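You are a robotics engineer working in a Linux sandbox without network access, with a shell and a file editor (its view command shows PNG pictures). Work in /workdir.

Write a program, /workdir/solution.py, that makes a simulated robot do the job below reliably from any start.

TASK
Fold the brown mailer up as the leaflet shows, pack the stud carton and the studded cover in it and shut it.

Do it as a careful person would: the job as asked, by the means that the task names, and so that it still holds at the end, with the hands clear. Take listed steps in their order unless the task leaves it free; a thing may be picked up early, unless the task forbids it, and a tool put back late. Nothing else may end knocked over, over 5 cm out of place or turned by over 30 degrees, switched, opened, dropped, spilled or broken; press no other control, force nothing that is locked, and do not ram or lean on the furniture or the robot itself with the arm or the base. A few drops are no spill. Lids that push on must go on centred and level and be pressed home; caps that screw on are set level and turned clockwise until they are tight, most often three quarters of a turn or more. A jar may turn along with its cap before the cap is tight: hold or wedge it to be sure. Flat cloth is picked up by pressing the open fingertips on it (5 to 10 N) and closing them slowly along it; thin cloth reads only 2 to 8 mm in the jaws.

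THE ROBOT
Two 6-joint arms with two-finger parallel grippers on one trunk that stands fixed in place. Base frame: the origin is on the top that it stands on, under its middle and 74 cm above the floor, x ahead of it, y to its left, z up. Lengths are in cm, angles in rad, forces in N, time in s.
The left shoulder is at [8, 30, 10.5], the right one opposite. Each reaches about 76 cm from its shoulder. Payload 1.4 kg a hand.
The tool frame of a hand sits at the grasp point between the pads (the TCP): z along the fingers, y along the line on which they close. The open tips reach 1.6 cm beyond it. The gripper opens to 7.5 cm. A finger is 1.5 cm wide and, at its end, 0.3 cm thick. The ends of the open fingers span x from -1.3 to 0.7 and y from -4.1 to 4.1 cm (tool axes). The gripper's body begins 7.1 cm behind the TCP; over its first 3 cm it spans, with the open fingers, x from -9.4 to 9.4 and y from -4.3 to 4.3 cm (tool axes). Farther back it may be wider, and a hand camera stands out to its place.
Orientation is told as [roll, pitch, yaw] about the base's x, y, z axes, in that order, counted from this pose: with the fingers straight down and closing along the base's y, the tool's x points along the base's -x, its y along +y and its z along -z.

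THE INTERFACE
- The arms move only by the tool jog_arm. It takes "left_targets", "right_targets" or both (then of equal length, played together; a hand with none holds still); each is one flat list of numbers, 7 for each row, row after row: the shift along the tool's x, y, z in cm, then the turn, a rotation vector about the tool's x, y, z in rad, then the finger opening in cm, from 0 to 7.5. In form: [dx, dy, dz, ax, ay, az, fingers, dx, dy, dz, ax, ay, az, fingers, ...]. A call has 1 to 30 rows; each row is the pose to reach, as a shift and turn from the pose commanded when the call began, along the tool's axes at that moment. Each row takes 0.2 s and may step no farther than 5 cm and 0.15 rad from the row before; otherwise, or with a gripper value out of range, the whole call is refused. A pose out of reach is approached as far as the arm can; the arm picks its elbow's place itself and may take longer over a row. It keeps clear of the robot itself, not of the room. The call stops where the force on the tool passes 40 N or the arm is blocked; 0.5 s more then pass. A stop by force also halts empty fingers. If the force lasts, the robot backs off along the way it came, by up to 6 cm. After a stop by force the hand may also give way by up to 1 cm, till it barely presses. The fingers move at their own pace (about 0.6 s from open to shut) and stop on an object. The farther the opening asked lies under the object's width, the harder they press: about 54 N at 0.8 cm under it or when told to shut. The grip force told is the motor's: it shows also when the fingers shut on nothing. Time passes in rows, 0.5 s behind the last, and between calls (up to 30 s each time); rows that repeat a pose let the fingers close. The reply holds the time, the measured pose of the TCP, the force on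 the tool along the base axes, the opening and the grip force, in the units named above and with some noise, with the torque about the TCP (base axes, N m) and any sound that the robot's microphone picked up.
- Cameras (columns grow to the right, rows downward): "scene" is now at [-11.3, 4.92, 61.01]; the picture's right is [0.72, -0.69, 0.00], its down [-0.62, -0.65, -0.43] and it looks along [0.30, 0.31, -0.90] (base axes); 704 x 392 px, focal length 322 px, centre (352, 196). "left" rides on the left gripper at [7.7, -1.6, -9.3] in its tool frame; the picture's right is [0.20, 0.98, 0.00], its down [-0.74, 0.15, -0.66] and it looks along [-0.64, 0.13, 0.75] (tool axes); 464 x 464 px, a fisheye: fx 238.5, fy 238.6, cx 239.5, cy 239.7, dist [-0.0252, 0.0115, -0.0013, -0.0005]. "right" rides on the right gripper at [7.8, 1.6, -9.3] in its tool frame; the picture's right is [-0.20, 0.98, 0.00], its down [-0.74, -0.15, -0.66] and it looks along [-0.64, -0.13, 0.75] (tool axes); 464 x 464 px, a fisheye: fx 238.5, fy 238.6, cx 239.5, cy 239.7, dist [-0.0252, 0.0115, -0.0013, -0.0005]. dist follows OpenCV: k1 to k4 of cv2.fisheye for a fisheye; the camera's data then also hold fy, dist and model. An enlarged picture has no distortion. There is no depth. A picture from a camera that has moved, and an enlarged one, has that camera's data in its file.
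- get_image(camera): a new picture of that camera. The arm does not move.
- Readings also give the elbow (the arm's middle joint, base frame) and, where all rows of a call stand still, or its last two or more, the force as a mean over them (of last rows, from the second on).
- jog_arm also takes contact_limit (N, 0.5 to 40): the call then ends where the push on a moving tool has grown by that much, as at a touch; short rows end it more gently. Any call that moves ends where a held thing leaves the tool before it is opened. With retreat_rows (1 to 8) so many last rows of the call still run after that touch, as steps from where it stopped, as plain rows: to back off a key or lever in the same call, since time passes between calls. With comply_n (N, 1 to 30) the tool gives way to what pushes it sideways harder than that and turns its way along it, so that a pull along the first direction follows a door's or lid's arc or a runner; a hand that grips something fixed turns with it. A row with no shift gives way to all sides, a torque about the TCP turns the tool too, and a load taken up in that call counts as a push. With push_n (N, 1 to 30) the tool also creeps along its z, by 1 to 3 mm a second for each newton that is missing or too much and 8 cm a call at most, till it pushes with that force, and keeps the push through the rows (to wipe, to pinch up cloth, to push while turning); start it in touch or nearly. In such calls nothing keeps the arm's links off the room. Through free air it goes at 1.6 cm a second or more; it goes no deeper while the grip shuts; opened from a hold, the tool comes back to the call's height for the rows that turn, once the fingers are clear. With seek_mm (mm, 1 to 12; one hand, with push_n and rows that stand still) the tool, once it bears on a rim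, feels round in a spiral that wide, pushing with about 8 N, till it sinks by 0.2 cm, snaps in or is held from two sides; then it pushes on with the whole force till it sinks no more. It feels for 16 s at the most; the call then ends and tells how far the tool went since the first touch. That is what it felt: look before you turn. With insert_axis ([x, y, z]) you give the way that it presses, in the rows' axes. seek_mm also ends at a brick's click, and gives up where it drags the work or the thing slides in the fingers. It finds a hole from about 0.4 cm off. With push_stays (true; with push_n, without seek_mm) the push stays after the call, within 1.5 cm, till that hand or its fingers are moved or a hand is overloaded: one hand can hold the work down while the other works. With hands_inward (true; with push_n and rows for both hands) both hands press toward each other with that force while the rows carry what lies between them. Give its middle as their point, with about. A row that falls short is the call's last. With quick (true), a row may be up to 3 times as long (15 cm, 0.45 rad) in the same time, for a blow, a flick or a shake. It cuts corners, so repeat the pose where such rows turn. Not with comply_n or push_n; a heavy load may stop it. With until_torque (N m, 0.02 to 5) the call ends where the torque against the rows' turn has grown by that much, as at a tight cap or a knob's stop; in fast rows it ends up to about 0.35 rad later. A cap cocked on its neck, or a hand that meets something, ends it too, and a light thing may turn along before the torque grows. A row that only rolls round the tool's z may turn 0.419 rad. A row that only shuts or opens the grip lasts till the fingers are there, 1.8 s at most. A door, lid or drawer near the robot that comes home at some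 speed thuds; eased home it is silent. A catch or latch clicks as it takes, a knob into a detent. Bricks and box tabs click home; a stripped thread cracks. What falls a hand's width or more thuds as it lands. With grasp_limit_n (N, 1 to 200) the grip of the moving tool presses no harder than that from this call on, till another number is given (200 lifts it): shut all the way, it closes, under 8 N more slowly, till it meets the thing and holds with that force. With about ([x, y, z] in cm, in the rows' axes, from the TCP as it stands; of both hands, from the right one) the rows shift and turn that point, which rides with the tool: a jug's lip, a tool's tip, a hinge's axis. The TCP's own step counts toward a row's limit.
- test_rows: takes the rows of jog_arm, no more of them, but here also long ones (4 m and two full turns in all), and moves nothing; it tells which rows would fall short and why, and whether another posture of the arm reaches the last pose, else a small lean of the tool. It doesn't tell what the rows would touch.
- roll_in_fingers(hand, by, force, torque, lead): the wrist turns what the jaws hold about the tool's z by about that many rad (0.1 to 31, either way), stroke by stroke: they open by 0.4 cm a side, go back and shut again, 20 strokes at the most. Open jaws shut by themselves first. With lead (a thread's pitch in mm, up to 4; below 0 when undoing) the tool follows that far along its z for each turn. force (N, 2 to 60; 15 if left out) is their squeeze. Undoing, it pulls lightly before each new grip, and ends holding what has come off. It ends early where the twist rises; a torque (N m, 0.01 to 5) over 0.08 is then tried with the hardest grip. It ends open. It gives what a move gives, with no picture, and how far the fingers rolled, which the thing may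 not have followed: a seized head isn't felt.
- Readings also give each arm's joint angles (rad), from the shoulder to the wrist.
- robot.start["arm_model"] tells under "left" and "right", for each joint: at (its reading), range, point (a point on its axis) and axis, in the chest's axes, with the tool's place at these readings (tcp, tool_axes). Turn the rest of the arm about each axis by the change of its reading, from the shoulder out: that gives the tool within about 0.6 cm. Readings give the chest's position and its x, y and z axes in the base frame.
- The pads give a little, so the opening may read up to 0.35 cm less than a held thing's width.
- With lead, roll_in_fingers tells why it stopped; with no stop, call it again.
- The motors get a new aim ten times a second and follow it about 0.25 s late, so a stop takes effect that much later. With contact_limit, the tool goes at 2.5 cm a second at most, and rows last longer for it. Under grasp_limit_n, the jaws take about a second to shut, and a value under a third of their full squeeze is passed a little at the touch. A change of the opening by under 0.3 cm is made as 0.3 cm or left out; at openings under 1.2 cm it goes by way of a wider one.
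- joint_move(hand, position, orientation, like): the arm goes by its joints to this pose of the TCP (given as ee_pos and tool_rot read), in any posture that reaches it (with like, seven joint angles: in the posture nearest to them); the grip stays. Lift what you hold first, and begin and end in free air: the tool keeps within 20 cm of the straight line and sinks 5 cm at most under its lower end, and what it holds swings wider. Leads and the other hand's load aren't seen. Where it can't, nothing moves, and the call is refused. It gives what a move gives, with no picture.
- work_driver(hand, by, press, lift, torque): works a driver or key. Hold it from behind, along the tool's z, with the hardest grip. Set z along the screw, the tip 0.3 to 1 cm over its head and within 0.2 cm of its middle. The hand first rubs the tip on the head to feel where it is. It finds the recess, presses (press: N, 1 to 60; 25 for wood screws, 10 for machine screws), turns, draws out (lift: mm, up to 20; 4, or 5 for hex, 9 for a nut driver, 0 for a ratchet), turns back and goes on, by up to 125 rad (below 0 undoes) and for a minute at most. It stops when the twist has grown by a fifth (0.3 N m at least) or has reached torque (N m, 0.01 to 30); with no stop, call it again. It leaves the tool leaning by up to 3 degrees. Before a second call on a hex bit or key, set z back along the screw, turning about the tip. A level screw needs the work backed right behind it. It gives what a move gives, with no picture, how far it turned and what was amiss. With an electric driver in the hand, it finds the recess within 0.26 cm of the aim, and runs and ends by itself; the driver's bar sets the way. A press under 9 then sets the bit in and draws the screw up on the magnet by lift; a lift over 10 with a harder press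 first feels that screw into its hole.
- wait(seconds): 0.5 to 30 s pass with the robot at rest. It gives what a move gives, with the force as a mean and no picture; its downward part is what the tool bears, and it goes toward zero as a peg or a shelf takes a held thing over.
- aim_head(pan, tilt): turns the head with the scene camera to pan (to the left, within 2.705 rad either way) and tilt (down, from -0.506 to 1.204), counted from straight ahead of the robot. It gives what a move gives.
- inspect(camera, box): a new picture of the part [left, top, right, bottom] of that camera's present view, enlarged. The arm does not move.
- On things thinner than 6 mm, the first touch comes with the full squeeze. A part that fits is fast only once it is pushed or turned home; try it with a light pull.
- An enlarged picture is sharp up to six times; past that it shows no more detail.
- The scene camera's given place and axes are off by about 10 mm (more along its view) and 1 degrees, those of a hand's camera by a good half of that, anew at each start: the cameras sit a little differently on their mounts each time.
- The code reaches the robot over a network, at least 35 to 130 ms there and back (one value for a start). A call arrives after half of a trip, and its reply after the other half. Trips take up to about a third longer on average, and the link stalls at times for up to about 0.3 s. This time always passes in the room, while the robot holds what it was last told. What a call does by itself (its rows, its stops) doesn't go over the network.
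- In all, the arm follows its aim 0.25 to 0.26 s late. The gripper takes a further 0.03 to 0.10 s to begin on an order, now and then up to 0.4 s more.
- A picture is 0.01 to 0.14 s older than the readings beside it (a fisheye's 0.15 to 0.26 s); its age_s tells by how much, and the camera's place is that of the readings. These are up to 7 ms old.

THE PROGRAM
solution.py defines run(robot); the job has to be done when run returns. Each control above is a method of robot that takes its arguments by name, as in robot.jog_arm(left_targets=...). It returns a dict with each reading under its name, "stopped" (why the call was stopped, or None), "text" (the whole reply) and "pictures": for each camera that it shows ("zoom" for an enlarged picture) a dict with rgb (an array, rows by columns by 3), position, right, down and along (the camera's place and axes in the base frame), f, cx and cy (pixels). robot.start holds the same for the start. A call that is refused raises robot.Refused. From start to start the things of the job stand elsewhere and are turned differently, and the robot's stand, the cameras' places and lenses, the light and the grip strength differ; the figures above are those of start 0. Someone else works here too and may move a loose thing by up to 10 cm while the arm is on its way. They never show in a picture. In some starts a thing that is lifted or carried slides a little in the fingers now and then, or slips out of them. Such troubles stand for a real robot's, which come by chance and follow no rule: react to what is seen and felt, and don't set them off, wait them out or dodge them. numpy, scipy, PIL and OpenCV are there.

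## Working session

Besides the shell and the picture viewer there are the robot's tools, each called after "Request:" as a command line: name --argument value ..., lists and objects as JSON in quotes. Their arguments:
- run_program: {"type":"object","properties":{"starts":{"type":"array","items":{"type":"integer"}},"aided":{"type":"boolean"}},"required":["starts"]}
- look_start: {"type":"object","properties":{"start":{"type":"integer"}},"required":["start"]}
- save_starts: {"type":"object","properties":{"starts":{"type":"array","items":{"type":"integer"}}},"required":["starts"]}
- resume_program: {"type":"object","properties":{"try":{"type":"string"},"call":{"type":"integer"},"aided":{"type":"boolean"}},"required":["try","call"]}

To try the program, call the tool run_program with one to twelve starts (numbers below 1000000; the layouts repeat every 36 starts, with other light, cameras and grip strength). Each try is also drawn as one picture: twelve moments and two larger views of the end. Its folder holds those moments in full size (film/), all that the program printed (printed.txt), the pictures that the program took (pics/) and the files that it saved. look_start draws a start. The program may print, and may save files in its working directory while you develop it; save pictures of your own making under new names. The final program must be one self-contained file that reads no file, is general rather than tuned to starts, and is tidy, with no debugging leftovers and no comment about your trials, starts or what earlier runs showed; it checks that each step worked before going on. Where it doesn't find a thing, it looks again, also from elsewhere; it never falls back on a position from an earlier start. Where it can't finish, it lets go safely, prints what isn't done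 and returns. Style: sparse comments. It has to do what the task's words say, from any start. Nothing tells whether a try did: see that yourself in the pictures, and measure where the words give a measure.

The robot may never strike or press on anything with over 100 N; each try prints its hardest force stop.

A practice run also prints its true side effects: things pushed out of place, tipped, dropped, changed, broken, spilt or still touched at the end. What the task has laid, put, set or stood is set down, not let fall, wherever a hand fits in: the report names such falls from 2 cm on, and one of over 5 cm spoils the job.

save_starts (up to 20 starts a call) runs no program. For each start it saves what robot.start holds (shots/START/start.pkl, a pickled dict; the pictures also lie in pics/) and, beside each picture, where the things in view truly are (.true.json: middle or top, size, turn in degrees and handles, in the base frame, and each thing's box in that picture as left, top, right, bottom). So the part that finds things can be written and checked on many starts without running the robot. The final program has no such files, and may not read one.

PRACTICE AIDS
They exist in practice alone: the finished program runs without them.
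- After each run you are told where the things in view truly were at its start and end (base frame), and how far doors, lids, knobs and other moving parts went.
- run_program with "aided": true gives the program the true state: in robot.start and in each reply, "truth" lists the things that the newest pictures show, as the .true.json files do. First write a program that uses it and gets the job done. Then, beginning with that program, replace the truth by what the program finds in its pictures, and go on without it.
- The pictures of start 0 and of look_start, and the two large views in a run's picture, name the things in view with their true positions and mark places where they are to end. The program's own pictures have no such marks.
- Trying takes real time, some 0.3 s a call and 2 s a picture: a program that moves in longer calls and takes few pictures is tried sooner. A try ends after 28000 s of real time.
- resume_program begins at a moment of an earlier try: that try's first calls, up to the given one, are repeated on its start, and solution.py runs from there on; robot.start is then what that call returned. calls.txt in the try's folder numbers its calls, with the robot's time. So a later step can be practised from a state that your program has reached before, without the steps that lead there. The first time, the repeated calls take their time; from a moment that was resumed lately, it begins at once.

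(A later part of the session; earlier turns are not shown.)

```bash
cd /workdir; ls; ls src dev; wc -l src/*.py dev/*.py; cat src/10_core.py
```

```text
dev
pics
runs
shots
solution.py
src
start0
states
viz
dev:
__pycache__
cal1.pkl
cal1.py
cal2.py
cal3.py
des.py
dry.py
fake.py
h.py
kin.py
last.sh
lib.py
mont.py
ov.py
rect.py
s_prep.py
short.py
sol.py
vis.py

src:
10_core.py
15_box.py
20_vision.py
40_job.py
50_fold.py
   304 src/10_core.py
    65 src/15_box.py
   124 src/20_vision.py
   139 src/40_job.py
    53 src/50_fold.py
    20 dev/cal1.py
    31 dev/cal2.py
    47 dev/cal3.py
    12 dev/des.py
     7 dev/dry.py
   134 dev/fake.py
    81 dev/h.py
    38 dev/kin.py
    91 dev/lib.py
    15 dev/mont.py
    13 dev/ov.py
    26 dev/rect.py
    11 dev/s_prep.py
     0 dev/short.py
   685 dev/sol.py
    56 dev/vis.py
  1952 total
"""Folds the roll-end mailer, packs the carton and the cover in it and shuts it."""
import cv2
import numpy as np
from scipy.optimize import least_squares
from scipy.spatial.distance import cdist
from scipy.spatial.transform import Rotation

UP = np.array([0.0, 0.0, 1.0])
DOWN = np.diag([-1.0, 1.0, -1.0])
TIP = np.array([0.15, 0.0, 1.6])  # fingertips in the tool frame; all poses below are of this point
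JOINTS = [0, 1, 3, 4, 5, 6]
FRICTION_LAG = np.radians([0.25, 0.45, 0.6, 0.3, 0.45, 0.4])
OPEN = 7.5
TRUNK_RADIUS = 4.8
TOUCH = 0.4  # cm a row while meeting something hard
FINGER_BALLS = [(-0.25, 0.15, -0.5, 0.5), (-0.8, 0.3, -1.7, 0.9), (-0.5, 0.6, -3.5, 1.0), (-2.5, 0.6, -3.5, 1.0),
                (-4.3, 0.8, -5.2, 1.2), (-0.9, 1.0, -5.2, 1.4), (-1, 1.6, -7.2, 1.8), (-4, 1.6, -7.2, 1.7),
                (-7, 1.4, -7.5, 1.5), (-9.3, 1.4, -7.8, 1.4)]
HAND_BALLS = np.array([*((x, y, -9.5, 1.7) for x in (-1, -4.6, -8.3) for y in (-2.9, 0, 2.9)), (-8.5, 0, -11.5, 1.8),
                       (-4.6, 0, -12, 3.1), (-4.6, 0, -15, 3.1), (0, -0.6, -13.8, 1), (2.5, -0.9, -13.5, 1),
                       (5, -1.3, -13.1, 1), (8.2, -1.7, -12.4, 2.1)])


class Failed(Exception):
    pass


def turn(vector):
    return Rotation.from_rotvec(vector).as_matrix()


def turn_of(matrix):
    return Rotation.from_matrix(matrix).as_rotvec()


def rx(deg):
    return turn([np.radians(deg), 0, 0])


def ry(deg):
    return turn([0, np.radians(deg), 0])


def rz(deg):
    return turn([0, 0, np.radians(deg)])


def sin(deg):
    return np.sin(np.radians(deg))


def cos(deg):
    return np.cos(np.radians(deg))


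def bearing(v):
    return np.degrees(np.arctan2(v[1], v[0]))


def wrap(deg, period=360):
    return (deg + period / 2) % period - period / 2


def norm(v):
    return np.linalg.norm(v, axis=-1)


def unit(v):
    v = np.asarray(v, float)
    return v / (norm(v)[..., None] + 1e-12)


def vec(*values):
    return np.array(values, float)


class Arm:
    """Kinematics of one arm. `fit` holds joint offsets, base error and camera mount error."""

    PRIOR = np.r_[0.01, 0.01, 0.015, [0.035] * 3, 0.7, 0.7, 0.3, [0.012] * 3, [0.5] * 3, [0.008] * 3]

    def __init__(self, name, start):
        model, chest = start["arm_model"][name], np.array(start["chest position"])
        self.name = name
        self.side = 1 if name == "left" else -1
        self.zero = np.array(model["at"])[JOINTS]
        self.limits = np.array(model["range"])[JOINTS].T + [[0.02], [-0.02]]
        self.easy = np.clip(self.limits, [-1.3, -0.6, 0.8, -1.3, 0.5, -2], [1.3, 1.3, 2.8, 1.5, 2.6, 2])
        self.points = np.array(model["point"])[JOINTS] + chest
        self.axes = unit(np.array(model["axis"])[JOINTS])
        self.R0 = turn(turn_of(np.array(model["tool_axes"]).T))
        self.p0 = np.array(model["tcp"]) + chest + self.R0 @ TIP
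        self.base = self.points[0] * [1, 1, 0]
        self.fit = np.zeros(18)
        self.opening = OPEN
        self.sync(start)

    def angles(self, reply):
        return np.array(reply[self.name + "_joint angles"])[JOINTS]

    def reading(self, reply):
        R = Rotation.from_euler("xyz", reply[self.name + "_tool_rot"]).as_matrix() @ DOWN
        return np.array(reply[self.name + "_ee_pos"]) + R @ TIP, R

    def sync(self, reply):
        self.q = self.angles(reply)
        self.lead = np.zeros(6)
        self.commanded = self.reading(reply)

    def chain(self, q):
        R, t, points, axes = np.eye(3), np.zeros(3), [], []
        for point, axis, step in zip(self.points, self.axes, turn(self.axes * (q - self.zero)[:, None])):
            points.append(R @ point + t)
            axes.append(R @ axis)
            R = R @ step
            t = points[-1] - R @ point
        return R @ self.p0 + t, R @ self.R0, np.array(points), np.array(axes)

    def pose(self, q=None):
        p, R, _, _ = self.chain((self.q if q is None else q) + self.fit[:6])
        lean = turn(self.fit[9:12])
        return lean @ (p - self.base) + self.base + self.fit[6:9], lean @ R

    def balls(self, q=None, opening=None):
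        """The arm's shape as spheres: rows of x, y, z and radius."""
        p, R, (_, shoulder, elbow, wrist, _, roll), axes = self.chain((self.q if q is None else q) + self.fit[:6])
        knee = elbow + 0.06 * (wrist - elbow) + 0.22 * np.cross(wrist - elbow, axes[2])
        hub = roll + 3.7 * axes[5]
        half = (self.opening if opening is None else opening) / 2
        fingers = [(x, side * (y + half), z, r) for x, y, z, r in FINGER_BALLS for side in (1, -1)]
        hand = np.vstack([fingers, HAND_BALLS * [1, self.side, 1, 1]])
        hand[:, :3] = p + hand[:, :3] @ R.T
        links = [(shoulder, elbow, 3.8, 7), (elbow - 1.5 * axes[2], knee - axes[2], 4.2, 2),
                 (elbow + 1.5 * axes[2], knee + axes[2], 4.2, 2), (knee, wrist, 3.9, 8), (wrist, hub, 3.9, 3),
                 (hub, hub + 8 * axes[4], 3.7, 4)]
        balls = np.vstack([hand] + [np.linspace([*a, r], [*b, r], count) for a, b, r, count in links])
        return balls + [*self.fit[6:9], 0]

    def solve(self, p, R, q=None):
        """Joint readings at which the fingertips truly have this pose, and the miss in cm."""
        lean = turn(self.fit[9:12]).T
        p, R = lean @ (p - self.base - self.fit[6:9]) + self.base, lean @ R
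        if q is None:
            q = vec(-np.radians(bearing(p - self.base)), 0.4, 1.5, 1.0, 1.57, 0)
        for _ in range(40):
            at, At, points, axes = self.chain(q + self.fit[:6])
            miss = np.r_[p - at, 20 * turn_of(R @ At.T)]
            if norm(miss) < 0.01:
                break
            J = np.vstack([np.cross(axes, at - points).T, 20 * axes.T])
            step = J.T @ np.linalg.solve(J @ J.T + np.eye(6), miss)
            q = np.clip(q + step * min(1, 0.5 / np.abs(step).max()), *self.limits)
        return q, norm(miss)

    def line(self, q, goal, count):
        """Joint rows along the straight line from q to the goal pose."""
        p, R = self.pose(q)
        swing, rows = turn_of(R.T @ goal[1]), []
        for f in np.arange(1, count + 1) / count:
            q, miss = self.solve(p + f * (goal[0] - p), R @ turn(f * swing), q)
            if miss > 1.5:
                raise Failed(f"the {self.name} arm cannot reach {np.round(goal[0], 1)}")
            rows.append(q)
        return rows

    def targets(self, rows):
        """jog_arm numbers for these rows; each joint is led by what friction makes it lag."""
        p0, R0 = self.commanded
        numbers = []
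        for q, opening in rows:
            self.lead = np.clip(self.lead + 2 * (q - self.q), -FRICTION_LAG, FRICTION_LAG)
            self.q, self.opening = q, float(np.clip(opening, 0, OPEN))
            self.commanded = p, R = self.chain(q + self.lead)[:2]
            numbers += [*(R0.T @ (p - R @ TIP - p0) + TIP), *turn_of(R0.T @ R), self.opening]
        return [round(float(x), 5) for x in numbers]


class Rig:
    """Both arms and the cameras, in one calibrated frame."""

    HEAD_PRIOR = np.r_[1.5, 0.7, 0.7, [0.015] * 3]

    def __init__(self, robot):
        self.robot = robot
        self.last = robot.start
        self.left, self.right = self.arms = Arm("left", robot.start), Arm("right", robot.start)
        self.head_fit = np.zeros(6)

    def call(self, control, **arguments):
        reply = getattr(self.robot, control)(**arguments)
        self.last = {**self.last, **reply, "pictures": None}
        return reply

    def where(self, arm):
        return arm.pose(arm.angles(self.last))

    def gap(self, arm):
        return self.last[arm.name + "_opening"]

    def play(self, rows, hold=0, **options):
        """Plays {arm: [(joints, opening), ...]}."""
        total = max(len(r) for r in rows.values()) + hold
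        rows = {arm: r + r[-1:] * (total - len(r)) for arm, r in rows.items()}
        for i in range(0, total, 30):
            targets = {arm.name + "_targets": arm.targets(r[i:i + 30]) for arm, r in rows.items()}
            reply = self.call("jog_arm", **targets, **options)
            if reply["stopped"] or "out of reach" in reply["text"]:
                for arm in rows:
                    arm.sync(self.last)
                raise Failed(f"a move ended early ({reply['stopped'] or 'out of reach'})")

    def go(self, ways, step=1.5, hold=0, **options):
        """Moves {arm: [(place, axes, opening[, step]), ...]} on straight lines, the arms in step."""
        rows = {arm: [(arm.q, arm.opening)] for arm in ways}
        for i in range(max(len(way) for way in ways.values())):
            goals = {arm: way[min(i, len(way) - 1)] for arm, way in ways.items()}
            count = 1
            for arm, goal in goals.items():
                p, R = arm.pose(rows[arm][-1][0])
                pace = (*goal, step)[3]
                count = max(count, norm(goal[0] - p) / pace, abs(goal[2] - rows[arm][-1][1]) / (2 * pace),
                            norm(turn_of(R.T @ goal[1])) / min(0.1, 0.1 * pace))
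            count = int(np.ceil(count - 0.01))
            for arm, goal in goals.items():
                q, opening = rows[arm][-1]
                rows[arm] += zip(arm.line(q, goal, count), np.linspace(opening, goal[2], count + 1)[1:])
        self.play({arm: r[1:] for arm, r in rows.items()}, hold, **options)

    def room(self, balls, others):
        """How far these spheres stay from other spheres, the table, the trunk and the leaflet."""
        trunk = norm(balls[:, :2]) - TRUNK_RADIUS
        nearest = np.min([(cdist(balls[:, :3], others[:, :3]) - others[:, 3]).min(1),
                          balls[:, 2], trunk, balls[:, 0] + 4 + 0.3 * balls[:, 2]], 0)
        return (nearest - balls[:, 3]).min()

    def joint_rows(self, arm, a, b):
        poses = [arm.pose(q) for q in np.linspace(a, b, 7)]
        count = max(max(norm(p - P) / 3.5, norm(turn_of(r.T @ R)) / 0.11) for (p, r), (P, R) in zip(poses, poses[1:]))
        return list(np.linspace(a, b, int(6 * count) + 2)[1:])

    def route(self, arm, goal, opening):
        """Joint rows to the goal through free air, by way of other postures if need be."""
        other = self.right if arm is self.left else self.left
        others = np.vstack([other.balls() + [0, 0, 0, 1], self.obstacles()])

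        def room(q):
            return min(self.room(arm.balls(q, width), others) for width in {opening, arm.opening})

        ends = [(q, room(q) - 0.3) for q in (arm.q, goal)]

        def free(a, b):
            count = int(np.abs(b - a).max() / 0.05) + 2
            postures = np.linspace(a, b, count)[np.argsort(np.arange(count) * 0.618 % 1)[::-1]]
            return all(room(q) > min(2, *(r + 3 * np.abs(q - end).max() for end, r in ends)) for q in postures)

        way, random = [arm.q, goal], np.random.default_rng(0)
        for spread in np.linspace(0.1, 0.9, 1500):
            if all(free(a, b) for a, b in zip(way, way[1:])):
                return [(q, opening) for a, b in zip(way, way[1:]) for q in self.joint_rows(arm, a, b)]
            shares = np.sort(random.uniform(0, 1, (1 + (spread > 0.25), 1)), 0)
            detour = random.normal(0, spread, 6) + random.normal(0, spread / 3, (len(shares), 6))
            way = [arm.q, *np.clip(arm.q + shares * (goal - arm.q) + detour, *arm.easy), goal]
        raise Failed(f"no free way was found for the {arm.name} arm")

    def swing(self, goals):
        """Moves {arm: (place, axes, opening)} through free air, one arm after the other."""
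        for arm, (p, R, opening, *_) in goals.items():
            q, miss = arm.solve(p, R)
            if miss > 1.5:
                raise Failed(f"the {arm.name} arm cannot reach {np.round(p, 1)}")
            if np.abs(q - arm.q).max() > 0.01 or opening != arm.opening:
                self.play({arm: self.route(arm, q, opening)})

    def shifted(self, arm, by, opening=None):
        p, R = arm.pose()
        return p + by, R, arm.opening if opening is None else opening

    def aim(self, point):
        offset = point - vec(-10, 0, 61)
        tilt = np.arctan2(-offset[2], norm(offset[:2]))
        self.call("aim_head", pan=float(np.radians(bearing(offset))), tilt=float(min(tilt, 1.2)))

    def picture(self, camera="scene", box=None):
        if box is None:
            data = self.call("get_image", camera=camera)["pictures"][camera]
        else:
            data = self.call("inspect", camera=camera, box=[int(b) for b in box])["pictures"]["zoom"]
        view = View(data, camera, self.last)
        view.p, view.R = self.camera_pose(view)
        return view

    def camera_pose(self, view):
        p, R = view.told
        if view.camera == "scene":
            pan, tilt = np.degrees(view.reply["head pan, tilt"])
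            head = rz(pan) @ ry(tilt)
            return p + head @ self.head_fit[:3], turn(head @ self.head_fit[3:]) @ R
        arm = getattr(self, view.camera)
        read_p, read_R = arm.reading(view.reply)
        true_p, true_R = arm.pose(arm.angles(view.reply))
        return (true_p + true_R @ (read_R.T @ (p - read_p) + arm.fit[12:15]),
                true_R @ turn(arm.fit[15:]) @ read_R.T @ R)
```

```bash
cd /workdir; cat src/15_box.py src/20_vision.py
```

```text
THICK = 0.3


def blank_panels():
    """Name: parent, a point and the direction of its crease, and its outline on the flat blank.

    X runs from the floor's middle toward the lid, Y to the left. Paired panels are named (kind, side).
    """
    def both(*points):
        return [*points, *((x, -y) for x, y in points[::-1])]

    ear = [(12.05, 10.5), (11.8, 13.74), (10.46, 16.24), (6.88, 16.24), (6.48, 15.85), (6.48, 10.5)]
    panels = {
        "floor": (None, (0, 0), (0, 1), both((-6.15, 10.83), (6.15, 10.83))),
        "front": ("floor", (-6.15, 0), (0, 1), both((-12.28, 10.5), (-6.15, 10.5))),
        "back": ("floor", (6.15, 0), (0, -1), both((6.15, 10.5), (12.24, 10.5))),
        "lid": ("back", (12.24, 0), (0, -1), both((12.24, 9.7), (24.26, 9.7))),
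        "flap": ("lid", (24.26, 0), (0, -1), both((24.26, 9.22), (27.5, 9.22), (28.6, 8.93), (29.4, 8.12), (29.7, 7)))}
    for side in (1, -1):
        for kind, parent, y, outline in [
                ("front ear", "front", 10.5, [(-x, y) for x, y in ear]),
                ("back ear", "back", 10.5, ear),
                ("outer", "floor", 10.83, [(-6.24, 10.83), (-6.24, 16.94), (6.24, 16.94), (6.24, 10.83)]),
                ("top", ("outer", side), 16.94, [(-5.9, 16.94), (-5.9, 17.6), (5.9, 17.6), (5.9, 16.94)]),
                ("inner", ("top", side), 17.6, [(-5.88, 17.6), (-5.67, 23.5), (5.67, 23.5), (5.88, 17.6)]),
                ("wing", "lid", 9.7, [(12.6, 9.7), (12.75, 10.67), (13.35, 11.8), (14.25, 12.7), (15.9, 13.85),
                                      (17.65, 14.85), (21.8, 14.85), (23.62, 9.7)])]:
            panels[kind, side] = parent, (0, side * y), (side, 0), [(x, side * y) for x, y in outline]
    return panels


PANELS = blank_panels()


def placed(points, place):
    """Points of a thing's own frame in the base frame; place is x, y and yaw in degrees."""
    return np.asarray(points, float) @ rz(place[2]).T + vec(place[0], place[1], 0)


def lifted(points, z=0.0):
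    return np.c_[points, np.full(len(points), z)]


def panel_frames(place, folds):
    """For each panel the turn and shift that carry it from the flat blank to where it is."""
    frames = {None: (rz(place[2]), vec(place[0], place[1], 0))}
    turns = turn([np.radians(folds.get(name, 0)) * vec(*axis, 0) for name, (_, _, axis, _) in PANELS.items()])
    for (name, (parent, point, _, _)), step in zip(PANELS.items(), turns):
        (R, t), point = frames[parent], vec(*point, THICK / 2)
        frames[name] = R @ step, t + R @ (point - step @ point)
    return frames


def panel_points(outline, spacing=1.4):
    """Points that cover a convex outline."""
    outline = np.array(outline)
    rim = np.vstack([np.linspace(a, b, int(norm(b - a) / spacing) + 1, endpoint=False)
                     for a, b in zip(outline, np.roll(outline, -1, 0))])
    return lifted(np.vstack([rim + share * (rim.mean(0) - rim) for share in (0, 0.35, 0.7)]), THICK / 2)


PANEL_POINTS = {name: panel_points(panel[3]) for name, panel in PANELS.items()}


class View:
    """A picture with its camera; the columns of R are right, down and along."""

    def __init__(self, data, camera, reply):
        self.camera, self.reply = camera, reply
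        self.rgb = np.asarray(data["rgb"])
        self.told = np.array(data["position"]), turn(turn_of(np.c_[data["right"], data["down"], data["along"]]))
        self.p, self.R = self.told
        self.f = vec(data["f"], data.get("fy", data["f"]))
        self.centre = vec(data["cx"], data["cy"])
        self.dist = np.array(data["dist"]) if data.get("model") == "fisheye" else None
        colour = self.rgb.astype(np.float32) + 4
        self.light = colour.mean(2)
        warmth = np.log(colour[..., 0] / colour[..., 2])
        grey = (self.light > 70) & (self.light < 245) & (np.abs(warmth) < 0.25)
        self.warmth = warmth - (np.median(warmth[grey]) if grey.sum() > 500 else 0)
        self.card = np.clip(self.warmth / 0.4, 0, 1) * np.clip((self.light - 40) / 60, 0, 1)

    def project(self, points, nudge=np.zeros(6)):
        local = (points - self.p - nudge[:3]) @ turn(nudge[3:]) @ self.R
        if self.dist is None:
            scale = 1 / np.maximum(local[..., 2], 1e-3)
        else:
            radius = norm(local[..., :2])
            angle = np.arctan2(radius, local[..., 2])
            scale = angle * np.polyval(np.r_[self.dist[::-1], 1], angle ** 2) / np.maximum(radius, 1e-9)
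        return self.centre + self.f * local[..., :2] * scale[..., None]

    def sees(self, pixels, margin=1):
        return np.all((pixels > margin) & (pixels < np.array(self.rgb.shape[1::-1]) - margin), -1)


def sample(image, pixels):
    grid = np.clip(pixels - 0.5, -9, 9999).astype(np.float32)
    return cv2.remap(image, grid[..., 0], grid[..., 1], cv2.INTER_LINEAR)


# Half of the blank's outline: X from the floor's middle toward the lid, Y sideways.
OUTLINE = np.array([
    (-12.28, 1.05), (-12.28, 10.52), (-12.05, 10.52), (-11.8, 13.74), (-10.46, 16.24), (-6.88, 16.24),
    (-6.48, 15.85), (-6.24, 16.0), (-6.24, 16.94), (-5.9, 16.94), (-5.67, 23.5), (-4.5, 23.5), (-4.3, 23.8),
    (-2.3, 23.8), (-2.1, 23.5), (2.1, 23.5), (2.3, 23.8), (4.3, 23.8), (4.5, 23.5), (5.67, 23.5), (5.9, 16.94),
    (6.24, 16.94), (6.24, 16.0), (6.48, 15.85), (6.88, 16.24), (10.46, 16.24), (11.8, 13.74), (12.0, 10.7),
    (12.4, 10.6), (12.75, 10.67), (13.35, 11.8), (14.25, 12.7), (15.9, 13.85), (17.65, 14.85), (21.8, 14.85),
    (23.62, 9.7), (24.26, 9.7), (24.4, 9.22), (27.5, 9.22), (28.6, 8.93), (29.4, 8.12), (29.7, 7.0), (29.7, 0)])
BLANK = np.vstack([OUTLINE, OUTLINE[::-1] * [1, -1]])


def rim_points(polygon, spacing=0.6):
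    """Points along the longer sides of a clockwise polygon, with their outward normals."""
    points, normals = [], []
    for a, b in zip(polygon, polygon[1:]):
        count, along = int(norm(b - a) / spacing), unit(b - a)
        points += [a + (b - a) * (i + 0.5) / count for i in range(count)]
        normals += [(-along[1], along[0])] * count
    return np.array(points), np.array(normals)


def find_blank(views):
    """Rough place of the flat blank by matching its shape in a plan view, and the match's quality."""
    xs, ys = np.arange(-40, 90.0), np.arange(-95, 95.0)
    ground = np.dstack([*np.meshgrid(xs, ys), np.full((len(ys), len(xs)), THICK)])
    votes = np.zeros(ground.shape[:2], np.float32)
    for view in views:
        pixels = view.project(ground)
        votes += (sample(view.light, pixels) > 70) * np.sign(sample(view.card, pixels) - 0.5)
    votes = np.clip(votes, -0.5, 1)
    best = 0, 0, None
    for yaw in range(0, 360, 3):
        shape = np.zeros((71, 71), np.uint8)
        corners = placed(lifted(BLANK), (35, 35, yaw))[:, :2]
        cv2.fillPoly(shape, [np.int32(corners * 16)], 1, shift=4)
        pattern = 2 * np.float32(shape) - cv2.dilate(shape, np.ones((7, 7), np.uint8))
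        _, score, _, (i, j) = cv2.minMaxLoc(cv2.matchTemplate(votes, pattern / int(shape.sum()), cv2.TM_CCORR))
        if score > best[0]:
            visible = (votes[j:j + 71, i:i + 71][shape > 0] != 0).mean()
            best = score, score / max(visible, 0.6), vec(xs[i + 35], ys[j + 35], yaw)
    return best[1:]


def card_edges(view, points, normals, nudge, reach):
    """Where the card ends in the picture, searched across each given piece of its edge."""
    pixels = view.project(points, nudge)
    along = unit(view.project(points + 0.05 * np.cross(normals, UP), nudge) - pixels)
    across = along[:, ::-1] * [1, -1]
    across *= np.sign(((view.project(points + 0.05 * normals, nudge) - pixels) * across).sum(1))[:, None]
    steps = np.arange(-reach - 3, reach + 3.01, 0.5)
    lines = pixels[:, None] + steps[:, None] * across[:, None]
    drop = cv2.filter2D(sample(view.card, lines), -1, np.float32([[1, 1, 1, 1, 0, -1, -1, -1, -1]]) / 4)[:, 6:-6]
    steps = steps[6:-6]
    score = drop * (sample(view.light, lines)[:, 12:] > 65) * (1 - 0.3 * np.abs(steps) / reach)
    rows, i = np.arange(len(points)), score.argmax(1)
    good = (score[rows, i] > 0.45) & (i > 0) & (i < len(steps) - 1)
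    i = np.clip(i, 1, len(steps) - 2)
    a, b, c = drop[rows, i - 1], drop[rows, i], drop[rows, i + 1]
    offset = steps[i] + 0.5 * np.clip(0.5 * (a - c) / np.minimum(a - 2 * b + c, -1e-6), -1, 1)
    return pixels + offset[:, None] * across, across, good


def sight_blank(view, place, reaches=(30, 20, 10, 5, 3, 3)):
    """The camera's pose in the flat blank's frame, with a weight matrix; None if it shows too little."""
    points, normals = rim_points(BLANK)
    points, normals = placed(lifted(points, THICK), place), lifted(normals) @ rz(place[2]).T
    points[:, 2] -= 0.6 * THICK * (((view.p - points) * normals).sum(1) > 0)
    nudge = np.zeros(6)
    for reach in reaches:
        found, across, good = card_edges(view, points, normals, nudge, reach)
        if good.sum() < 60:
            return None

        def misses(x):
            return np.r_[((view.project(points[good], x) - found[good]) * across[good]).sum(1),
                         x * np.repeat([0.1, 1], 3) * reach]

        fit = least_squares(misses, nudge, loss="cauchy", f_scale=max(0.5, reach / 6))
        nudge = fit.x
    if np.median(np.abs(fit.fun)) > 0.5:
        return None
    back = rz(-place[2])
    spread = np.linalg.inv(fit.jac.T @ fit.jac) + np.diag(np.repeat([0.04, 0.0015], 3) ** 2)
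    weight = np.linalg.inv(np.linalg.cholesky(spread)) @ np.kron(np.eye(2), back.T)
    return back @ (view.p + nudge[:3] - vec(*place[:2], 0)), back @ turn(nudge[3:]) @ view.R, weight
```

```bash
cd /workdir; cat src/40_job.py src/50_fold.py; cat dev/h.py; cat solution.py
```

```text
WORK_PLACE = vec(25.5, 0)


def upright(heading, lean=0.0, toward=0.0):
    """Fingers down with the camera looking along `heading`, the wrist leaning `lean` degrees `toward` a bearing."""
    return turn(np.radians(lean) * vec(-sin(toward), cos(toward), 0)) @ rz(heading) @ DOWN


def hand_hull(p, R):
    corners = [(x, y * side, z) for x, y, z in [(0, 4.1, 0), (-4.8, 4.3, -4.2), (-9.5, 4.3, -6.8), (9.3, 3.6, -9.9)]
               for side in (1, -1)]
    return p + np.array(corners) @ R.T


class Job(Rig):
    def __init__(self, robot):
        super().__init__(robot)
        self.places = []     # where the flat blank has lain
        self.sightings = []  # (view, index into places, camera pose on the blank)
        self.box = None
        self.folds = {}      # crease angles by panel
        self.things = {}     # places of what is to be packed

    def obstacles(self):
        balls = [vec(0, 0, 0, 0)[None]]
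        if self.box is not None:
            frames = panel_frames(self.box, self.folds)
            balls += [lifted(points @ frames[name][0].T + frames[name][1], 0.2) for name, points in PANEL_POINTS.items()]
        return np.vstack(balls)

    def rest_pose(self, arm):
        return vec(26, 46 * arm.side, 13), upright(20 * arm.side), OPEN

    def note_blank(self, view):
        sighting = sight_blank(view, self.places[-1])
        if sighting:
            self.sightings.append((view, len(self.places) - 1, sighting))
        return sighting is not None

    def calibrate(self):
        """Fits the arms, the cameras and the blank's places to all sightings of the flat blank."""
        prior = np.r_[Arm.PRIOR, Arm.PRIOR, self.HEAD_PRIOR]

        def misses(x):
            self.left.fit, self.right.fit, self.head_fit = np.split(x[:42] * prior, [18, 36])
            self.places = list(x[42:].reshape(-1, 3).copy())
            out = [x[:42]]
            for view, index, (p, R, weight) in self.sightings:
                place = self.places[index]
                at, At = self.camera_pose(view)
                back = rz(-place[2])
                out.append(weight @ np.r_[back @ (at - vec(*place[:2], 0)) - p, turn_of(back @ At @ R.T)])
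            return np.concatenate(out)

        guess = np.r_[np.r_[self.left.fit, self.right.fit, self.head_fit] / prior, np.ravel(self.places)]
        self.res = misses(least_squares(misses, guess, loss="soft_l1", f_scale=2, ftol=1e-3, max_nfev=12).x)
        self.box = self.places[-1]

    def locate_blank(self):
        """Finds the flat blank with the head camera, near its last place first."""
        spots = [vec(20, 25, 0), vec(20, -25, 0), vec(30, 0, 0), vec(15, 55, 0), vec(15, -55, 0)]
        if self.box is not None:
            spots.insert(0, placed((6, 0, 0), self.box))
        views = []
        for spot in spots:
            self.aim(spot)
            views.append(self.picture())
            score, place = find_blank(views)
            self.log("blank", score, place)
            if score > 0.8:
                self.places.append(place)
                if sum(self.note_blank(view) for view in views):
                    return self.calibrate()
                self.places.pop()
        raise Failed("the flat mailer was not found")

    def rest(self, *arms):
        self.swing({arm: self.rest_pose(arm) for arm in arms or self.arms})

    def survey(self, arm, count):
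        """Looks at the flat blank with a hand camera from varied postures."""
        random, middle = np.random.default_rng(len(self.sightings)), placed((4, 0, 0), self.box)
        for _ in range(3000):
            p = middle + random.uniform([-12, -30, 7], [16, 30, 14])
            R = upright(bearing(middle - p) + random.uniform(-50, 50), random.uniform(0, 55), random.uniform(0, 360))
            eye, sight = p + R @ [7.5, 0, -11], R @ [-0.64, 0, 0.77]
            if unit(middle - eye) @ sight < cos(30) or not 15 < norm(p - arm.base) < 42:
                continue
            q, miss = arm.solve(p, R)
            if miss > 0.05 or not 0.5 < np.abs(q - arm.q).max() < 1.8:
                continue
            swept = np.vstack([hand_hull(*arm.pose(x)) for x in np.linspace(arm.q, q, 8)])
            if swept[:, 2].min() < 4.5 or swept[:, 0].min() < 9 or norm((swept - arm.base)[:, :2]).min() < 10:
                continue
            self.swing({arm: (p, R, OPEN)})
            self.call("wait", seconds=0.5)
            self.note_blank(self.picture(arm.name))
            count -= 1
            if not count:
                break
        self.go({arm: [self.shifted(arm, 2 * UP)]})
        self.rest(arm)

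    def drag(self, touches, goal):
        """Slides the blank toward a place, pressing on it at {arm: point of the blank}."""
        def at(arm, place, z, step=1.5):
            p = placed(touches[arm], place) + z * UP
            return p, upright(0.7 * bearing(p - arm.base)), 0, step

        self.swing({arm: at(arm, self.box, 5) for arm in touches})
        self.go({arm: [at(arm, self.box, 1), at(arm, self.box, -1, TOUCH),
                       *(at(arm, place, -1) for place in np.linspace(self.box, goal, 7)[1:]), at(arm, goal, 5)]
                 for arm in touches})
        self.rest(*touches)
        self.box = goal
        self.locate_blank()
        self.show(f"{goal} {self.box}")

    def square_blank(self):
        """Brings the blank between the arms, lid away. Strokes overshoot, as the fingers slip and trail."""
        spots = [vec(x, y, 0) * side for x, y in [(9.3, 12.3), (0, 14.5), (-9.3, 12.3)] for side in (1, -1)]
        for _ in range(16):
            x, y, yaw = self.box
            swing = wrap(-yaw - 100) + 100
            shift = WORK_PLACE - self.box[:2]
            if norm(shift) < 1.5 and abs(swing) < 5:
                return
            if norm(shift) > 5:
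                shift[1] *= shift[0] < 4  # first out from the leaflet's foot
                shift = 1.1 * shift + 1.5 * unit(shift)
                self.drag({self.left if y > 0 else self.right: (3, 0, 0)}, self.box + [*shift, 0])
                continue
            swing = np.clip(1.3 * swing + np.clip(3 * swing, -10, 10), -100, 100)
            spot = min(spots, key=lambda p: abs(wrap(bearing(p) + yaw + 0.2 * swing - 90)))
            begin = wrap(bearing(spot) + yaw - 90)
            self.drag({arm: arm.side * spot for arm in self.arms},
                      self.box + [*(1.5 * shift), np.clip(swing, -72 - begin, 72 - begin)])
        raise Failed("the mailer could not be laid square")

    def on(self, arm, point, axes, opening=0.0, step=1.5, finger=0):
        """A pose told for the left hand in the box's frame, mirrored for the right hand.

        With `finger` (1 or -1) the point is the tip of the finger on that side of the tool's y.
        """
        mirror, spin = np.diag([1.0, arm.side, 1.0]), rz(self.box[2])
        middle = vec(*point) - finger * opening / 2 * axes[:, 1]
        return placed(mirror @ middle, self.box), spin @ mirror @ axes @ mirror, opening, step

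    def press(self, arm, x, y, axes, opening=0.0, above=8):
        """Holds the box down by a panel that lies on the table."""
        self.swing({arm: self.on(arm, (x, y, above), axes, opening)})
        self.go({arm: [self.on(arm, (x, y, 1), axes, opening), self.on(arm, (x, y, -1.8), axes, opening, TOUCH)]})

    def leave(self, arm, by):
        self.go({arm: [self.shifted(arm, rz(self.box[2]) @ (vec(*by) * [1, arm.side, 1]))]}, step=2.5)
        self.rest(arm)

    def pry(self, hand, at, width, angle=40):
        """Lifts a flat panel by friction on its edge, so that it stays raised enough to get under it.

        at(out, z, lean, step) is the outer fingertip's pose, `out` counted from the panel's crease.
        """
        self.swing({hand: at(width + 0.9, 2.5, 9)})
        for _ in range(6):
            self.go({hand: [at(width + 0.9, 0.8, 9), at(width + 0.9, -0.3, 9, TOUCH), at(width - 3, -0.6, 9, TOUCH)]})
            self.tip(hand, -1, "in")
            self.go({hand: [at(width * cos(a) - 2.8, width * sin(a) - 0.4, 9 - 0.7 * a, 0.3)
                            for a in np.linspace(0, angle, 5)[1:]]})
            lag = (self.where(hand)[0] - hand.pose()[0]) @ (at(1, 0, 0)[0] - at(0, 0, 0)[0])
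            self.show(f"lag {lag:.2f}")
            self.go({hand: [at(width + 0.9, width * sin(angle), 0)]})
            if lag > 1.2:  # the edge still held the finger back
                break
        self.show("pried")

    def raise_front(self):
        hand, holder = self.left, self.right

        def at(out, z, lean, step=1.5, aside=0):
            return self.on(hand, (-6.15 - out, 4, z), rx(-aside) @ upright(-90, lean, 180), OPEN, step, finger=-1)

        self.press(holder, 2, 3, upright(-30, 30, 60), above=4)
        self.pry(hand, at, 6.13)
        self.go({hand: [at(7, 0.8, 13), at(7, -0.1, 13, TOUCH), at(5, -0.1, 20, TOUCH)]})
        for angle, lean, aside in [(15, 24, 0), (30, 28, 0), (50, 30, 5), (70, 30, 15), (90, 30, 25), (110, 25, 25), (130, 25, 25), (152, 25, 25)]:
            self.go({hand: [at(4.5 * cos(angle), 4.5 * sin(angle), lean, 0.25 if angle < 40 else 0.6, aside)]})
            self.tip(hand, -1, angle)
        self.call("wait", seconds=6)
        self.go({hand: [at(0, 6, 25, 1.5, 25), at(3, 8, 15, 1.5, 25)]})
        self.rest(hand)
        self.show("front")

import sys,glob,pickle,hashlib,os,time,traceback,importlib
sys.path.insert(0,'/workdir/dev')
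_src=''.join(open(f).read() for f in sorted(glob.glob('/workdir/src/*.py')))
if not os.path.exists('/workdir/dev/sol.py') or open('/workdir/dev/sol.py').read()!=_src:
    open(f'/workdir/dev/sol.{os.getpid()}','w').write(_src); os.replace(f'/workdir/dev/sol.{os.getpid()}','/workdir/dev/sol.py')
sys.dont_write_bytecode=True; importlib.invalidate_caches()
import sol
from sol import *
np.set_printoptions(precision=2,suppress=True,linewidth=200)
SH={'front wall':'FW','back wall':'BW','left front ear':'lFE','right front ear':'rFE','left back ear':'lBE','right back ear':'rBE','left outer wall':'lOW','right outer wall':'rOW','left wall top':'lWT','right wall top':'rWT','left inner wall':'lIW','right inner wall':'rIW','lid':'LID','left lid wing':'lWG','right lid wing':'rWG','tuck flap':'FLAP','brown mailer':'box'}
PN={'FW':'front','BW':'back','LID':'lid','FLAP':'flap',**{c+a:(b,g) for c,g in(('l',1),('r',-1)) for a,b in dict(FE='front ear',BE='back ear',OW='outer',WT='top',IW='inner',WG='wing').items()}}
def key(r): return hashlib.md5(repr([r['time'],list(r['left_joint angles']),list(r['right_joint angles'])]).encode()).hexdigest()[:12]
def _gs(s):
    return {k:v for k,v in s.__dict__.items() if not (isinstance(v,np.ndarray) and v.size>5000)}
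View.__getstate__=_gs
class Dev(Job):
    def __init__(s,robot,state=None):
        if 'arm_model' in robot.start and robot.start['time']<0.5:
            super().__init__(robot); s.n=0; s.T={}; s.truth(robot.start)
        else:
            f=f'/workdir/states/{key(robot.start)}.pkl'
            if state or not os.path.exists(f):
                st=os.getcwd().split('start')[-1]
                c=[(abs(float(g.split('_')[-1][:-4])-robot.start['time']),-os.path.getmtime(g),g) for g in glob.glob(f'/workdir/states/s{st}_*.pkl')]
                f=min(c)[2]; print('nearest state',f,robot.start['time'])
            s.__dict__.update(pickle.load(open(f,'rb'))); s.robot=robot; s.last=robot.start
            for k in ('folds','things'): s.__dict__.setdefault(k,{})
            for a in s.arms: a.easy=np.clip(a.limits, [-1.3, -0.6, 0.8, -1.3, 0.5, -2], [1.3, 1.3, 2.8, 1.5, 2.6, 2])
    def truth(s,r):
        for t in r.get('truth') or []:
            n=t['name'].replace('brown mailer ',''); s.T[SH.get(n,n)]=t
    def call(s,c,**a):
        s.n+=1; r=super().call(c,**a); s.truth(r)
        if r['stopped']: print(f'   [{s.n}] STOP',r['stopped'])
        elif c=='jog_arm':
            x=[l for l in r['text'].split('\n') if l and not l.startswith(('left_','right_','time','chest','head','left joint','right joint','stops so','hardest'))]
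            if x and x!=getattr(s,'_x',None): print(f'   [{s.n}] TXT',str(x)[:400])
            s._x=x
        return r
    def cheat(s):
        s.box=s.tbox(); s.folds={v:s.T[k]['now'] for k,v in PN.items() if k in s.T}
    def play(s,rows,*a,**k):
        n=max(map(len,rows.values())); c=t=99
        for i in range(n):
            L,R=[x.balls(*rows[x][min(i,len(rows[x])-1)]) if x in rows else x.balls() for x in s.arms]
            c=min(c,(cdist(L[:,:3],R[:,:3])-L[:,3:]-R[:,3]).min()); B=np.vstack([L,R]); t=min(t,(norm(B[:,:2])-B[:,3]).min()-TRUNK_RADIUS)
        if c<1.5 or t<.5: print(f'   [{s.n+1}] TIGHT arms {c:.1f} trunk {t:.1f}')
        return super().play(rows,*a,**k)
    def log(s,*a): print(f'[{s.n}]',*a)
    def mark(s,tag):
        d={k:v for k,v in s.__dict__.items() if k not in('robot','last')}
        f=f'/workdir/states/{key(s.last)}.pkl'; pickle.dump(d,open(f,'wb'))
        g=f"/workdir/states/s{os.getcwd().split('start')[-1]}_{s.last['time']}.pkl"
        if os.path.lexists(g): os.remove(g)
        os.symlink(f,g)
        s.show('MARK '+tag+' t=%.0f'%s.last['time'])
    def tbox(s):
        m=s.T['box']; return vec(*m['centre'][:2],wrap(m['yaw']+90))
    def show(s,tag=''):
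        if 'box' not in s.T: return s.log(tag)
        m=s.T['box']
        s.log(tag,'box',s.tbox(),f"tilt {m['tilt']}" if m.get('tilt') else '',' '.join(f"{k}={s.T[k]['now']:.0f}" for k in SH.values() if k in s.T and abs(s.T[k].get('now',0))>=1.5))
    def rep(s,a):
        p,R=s.where(a); c,C=a.pose()
        print(f'     {a.name[0]} p',p,'dp',p-c,'dR',np.degrees(turn_of(R@C.T)).round(1),'F',s.last[a.name+'_ft_force'],'op',s.gap(a))
    def tip(s,a,f=0,tag=''):
        p,R=s.where(a); t=(p+a.side*f*R[:,1]*s.gap(a)/2-[*s.box[:2],0])@rz(s.box[2])*[1,a.side,1]
        s.show(f"{tag} tip {t} F{s.last[a.name+'_ft_force']} op {s.gap(a)}")
    def snap(s,P=None,half=14,tag=None):
        if not hasattr(s,'cam') or s.cam[0]!=list(s.last['head pan, tilt']): s.cam=list(s.last['head pan, tilt']),s.picture()
        v=s.cam[1]; P=placed((0,0,3),s.box) if P is None else np.array(P,float)
        q=v.project(P); k=v.f[0]/((P-v.p)@v.R[:,2])*half
        z=s.picture(box=[max(0,q[0]-k*1.5),max(0,q[1]-k),min(704,q[0]+k*1.5),min(392,q[1]+k)]); s.save(z,tag); return z
    def save(s,v,tag=None):
        cv2.imwrite(f'v{s.n:03d}{tag or ""}.png',(v.rgb if isinstance(v,View) else v)[...,::-1])
def dev(f):
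    def run(robot):
        sys.stdout=open('log.txt','w',buffering=1); j=Dev(robot)
        try: f(j)
        except Exception: print(traceback.format_exc()[-900:])
    return run
import sys; sys.path.insert(0,'/workdir/dev')
from h import *
def main(j):
    j.raise_front(); j.leave(j.right,(0,0,5)); j.mark('front'); j.snap()
run=dev(main)
```

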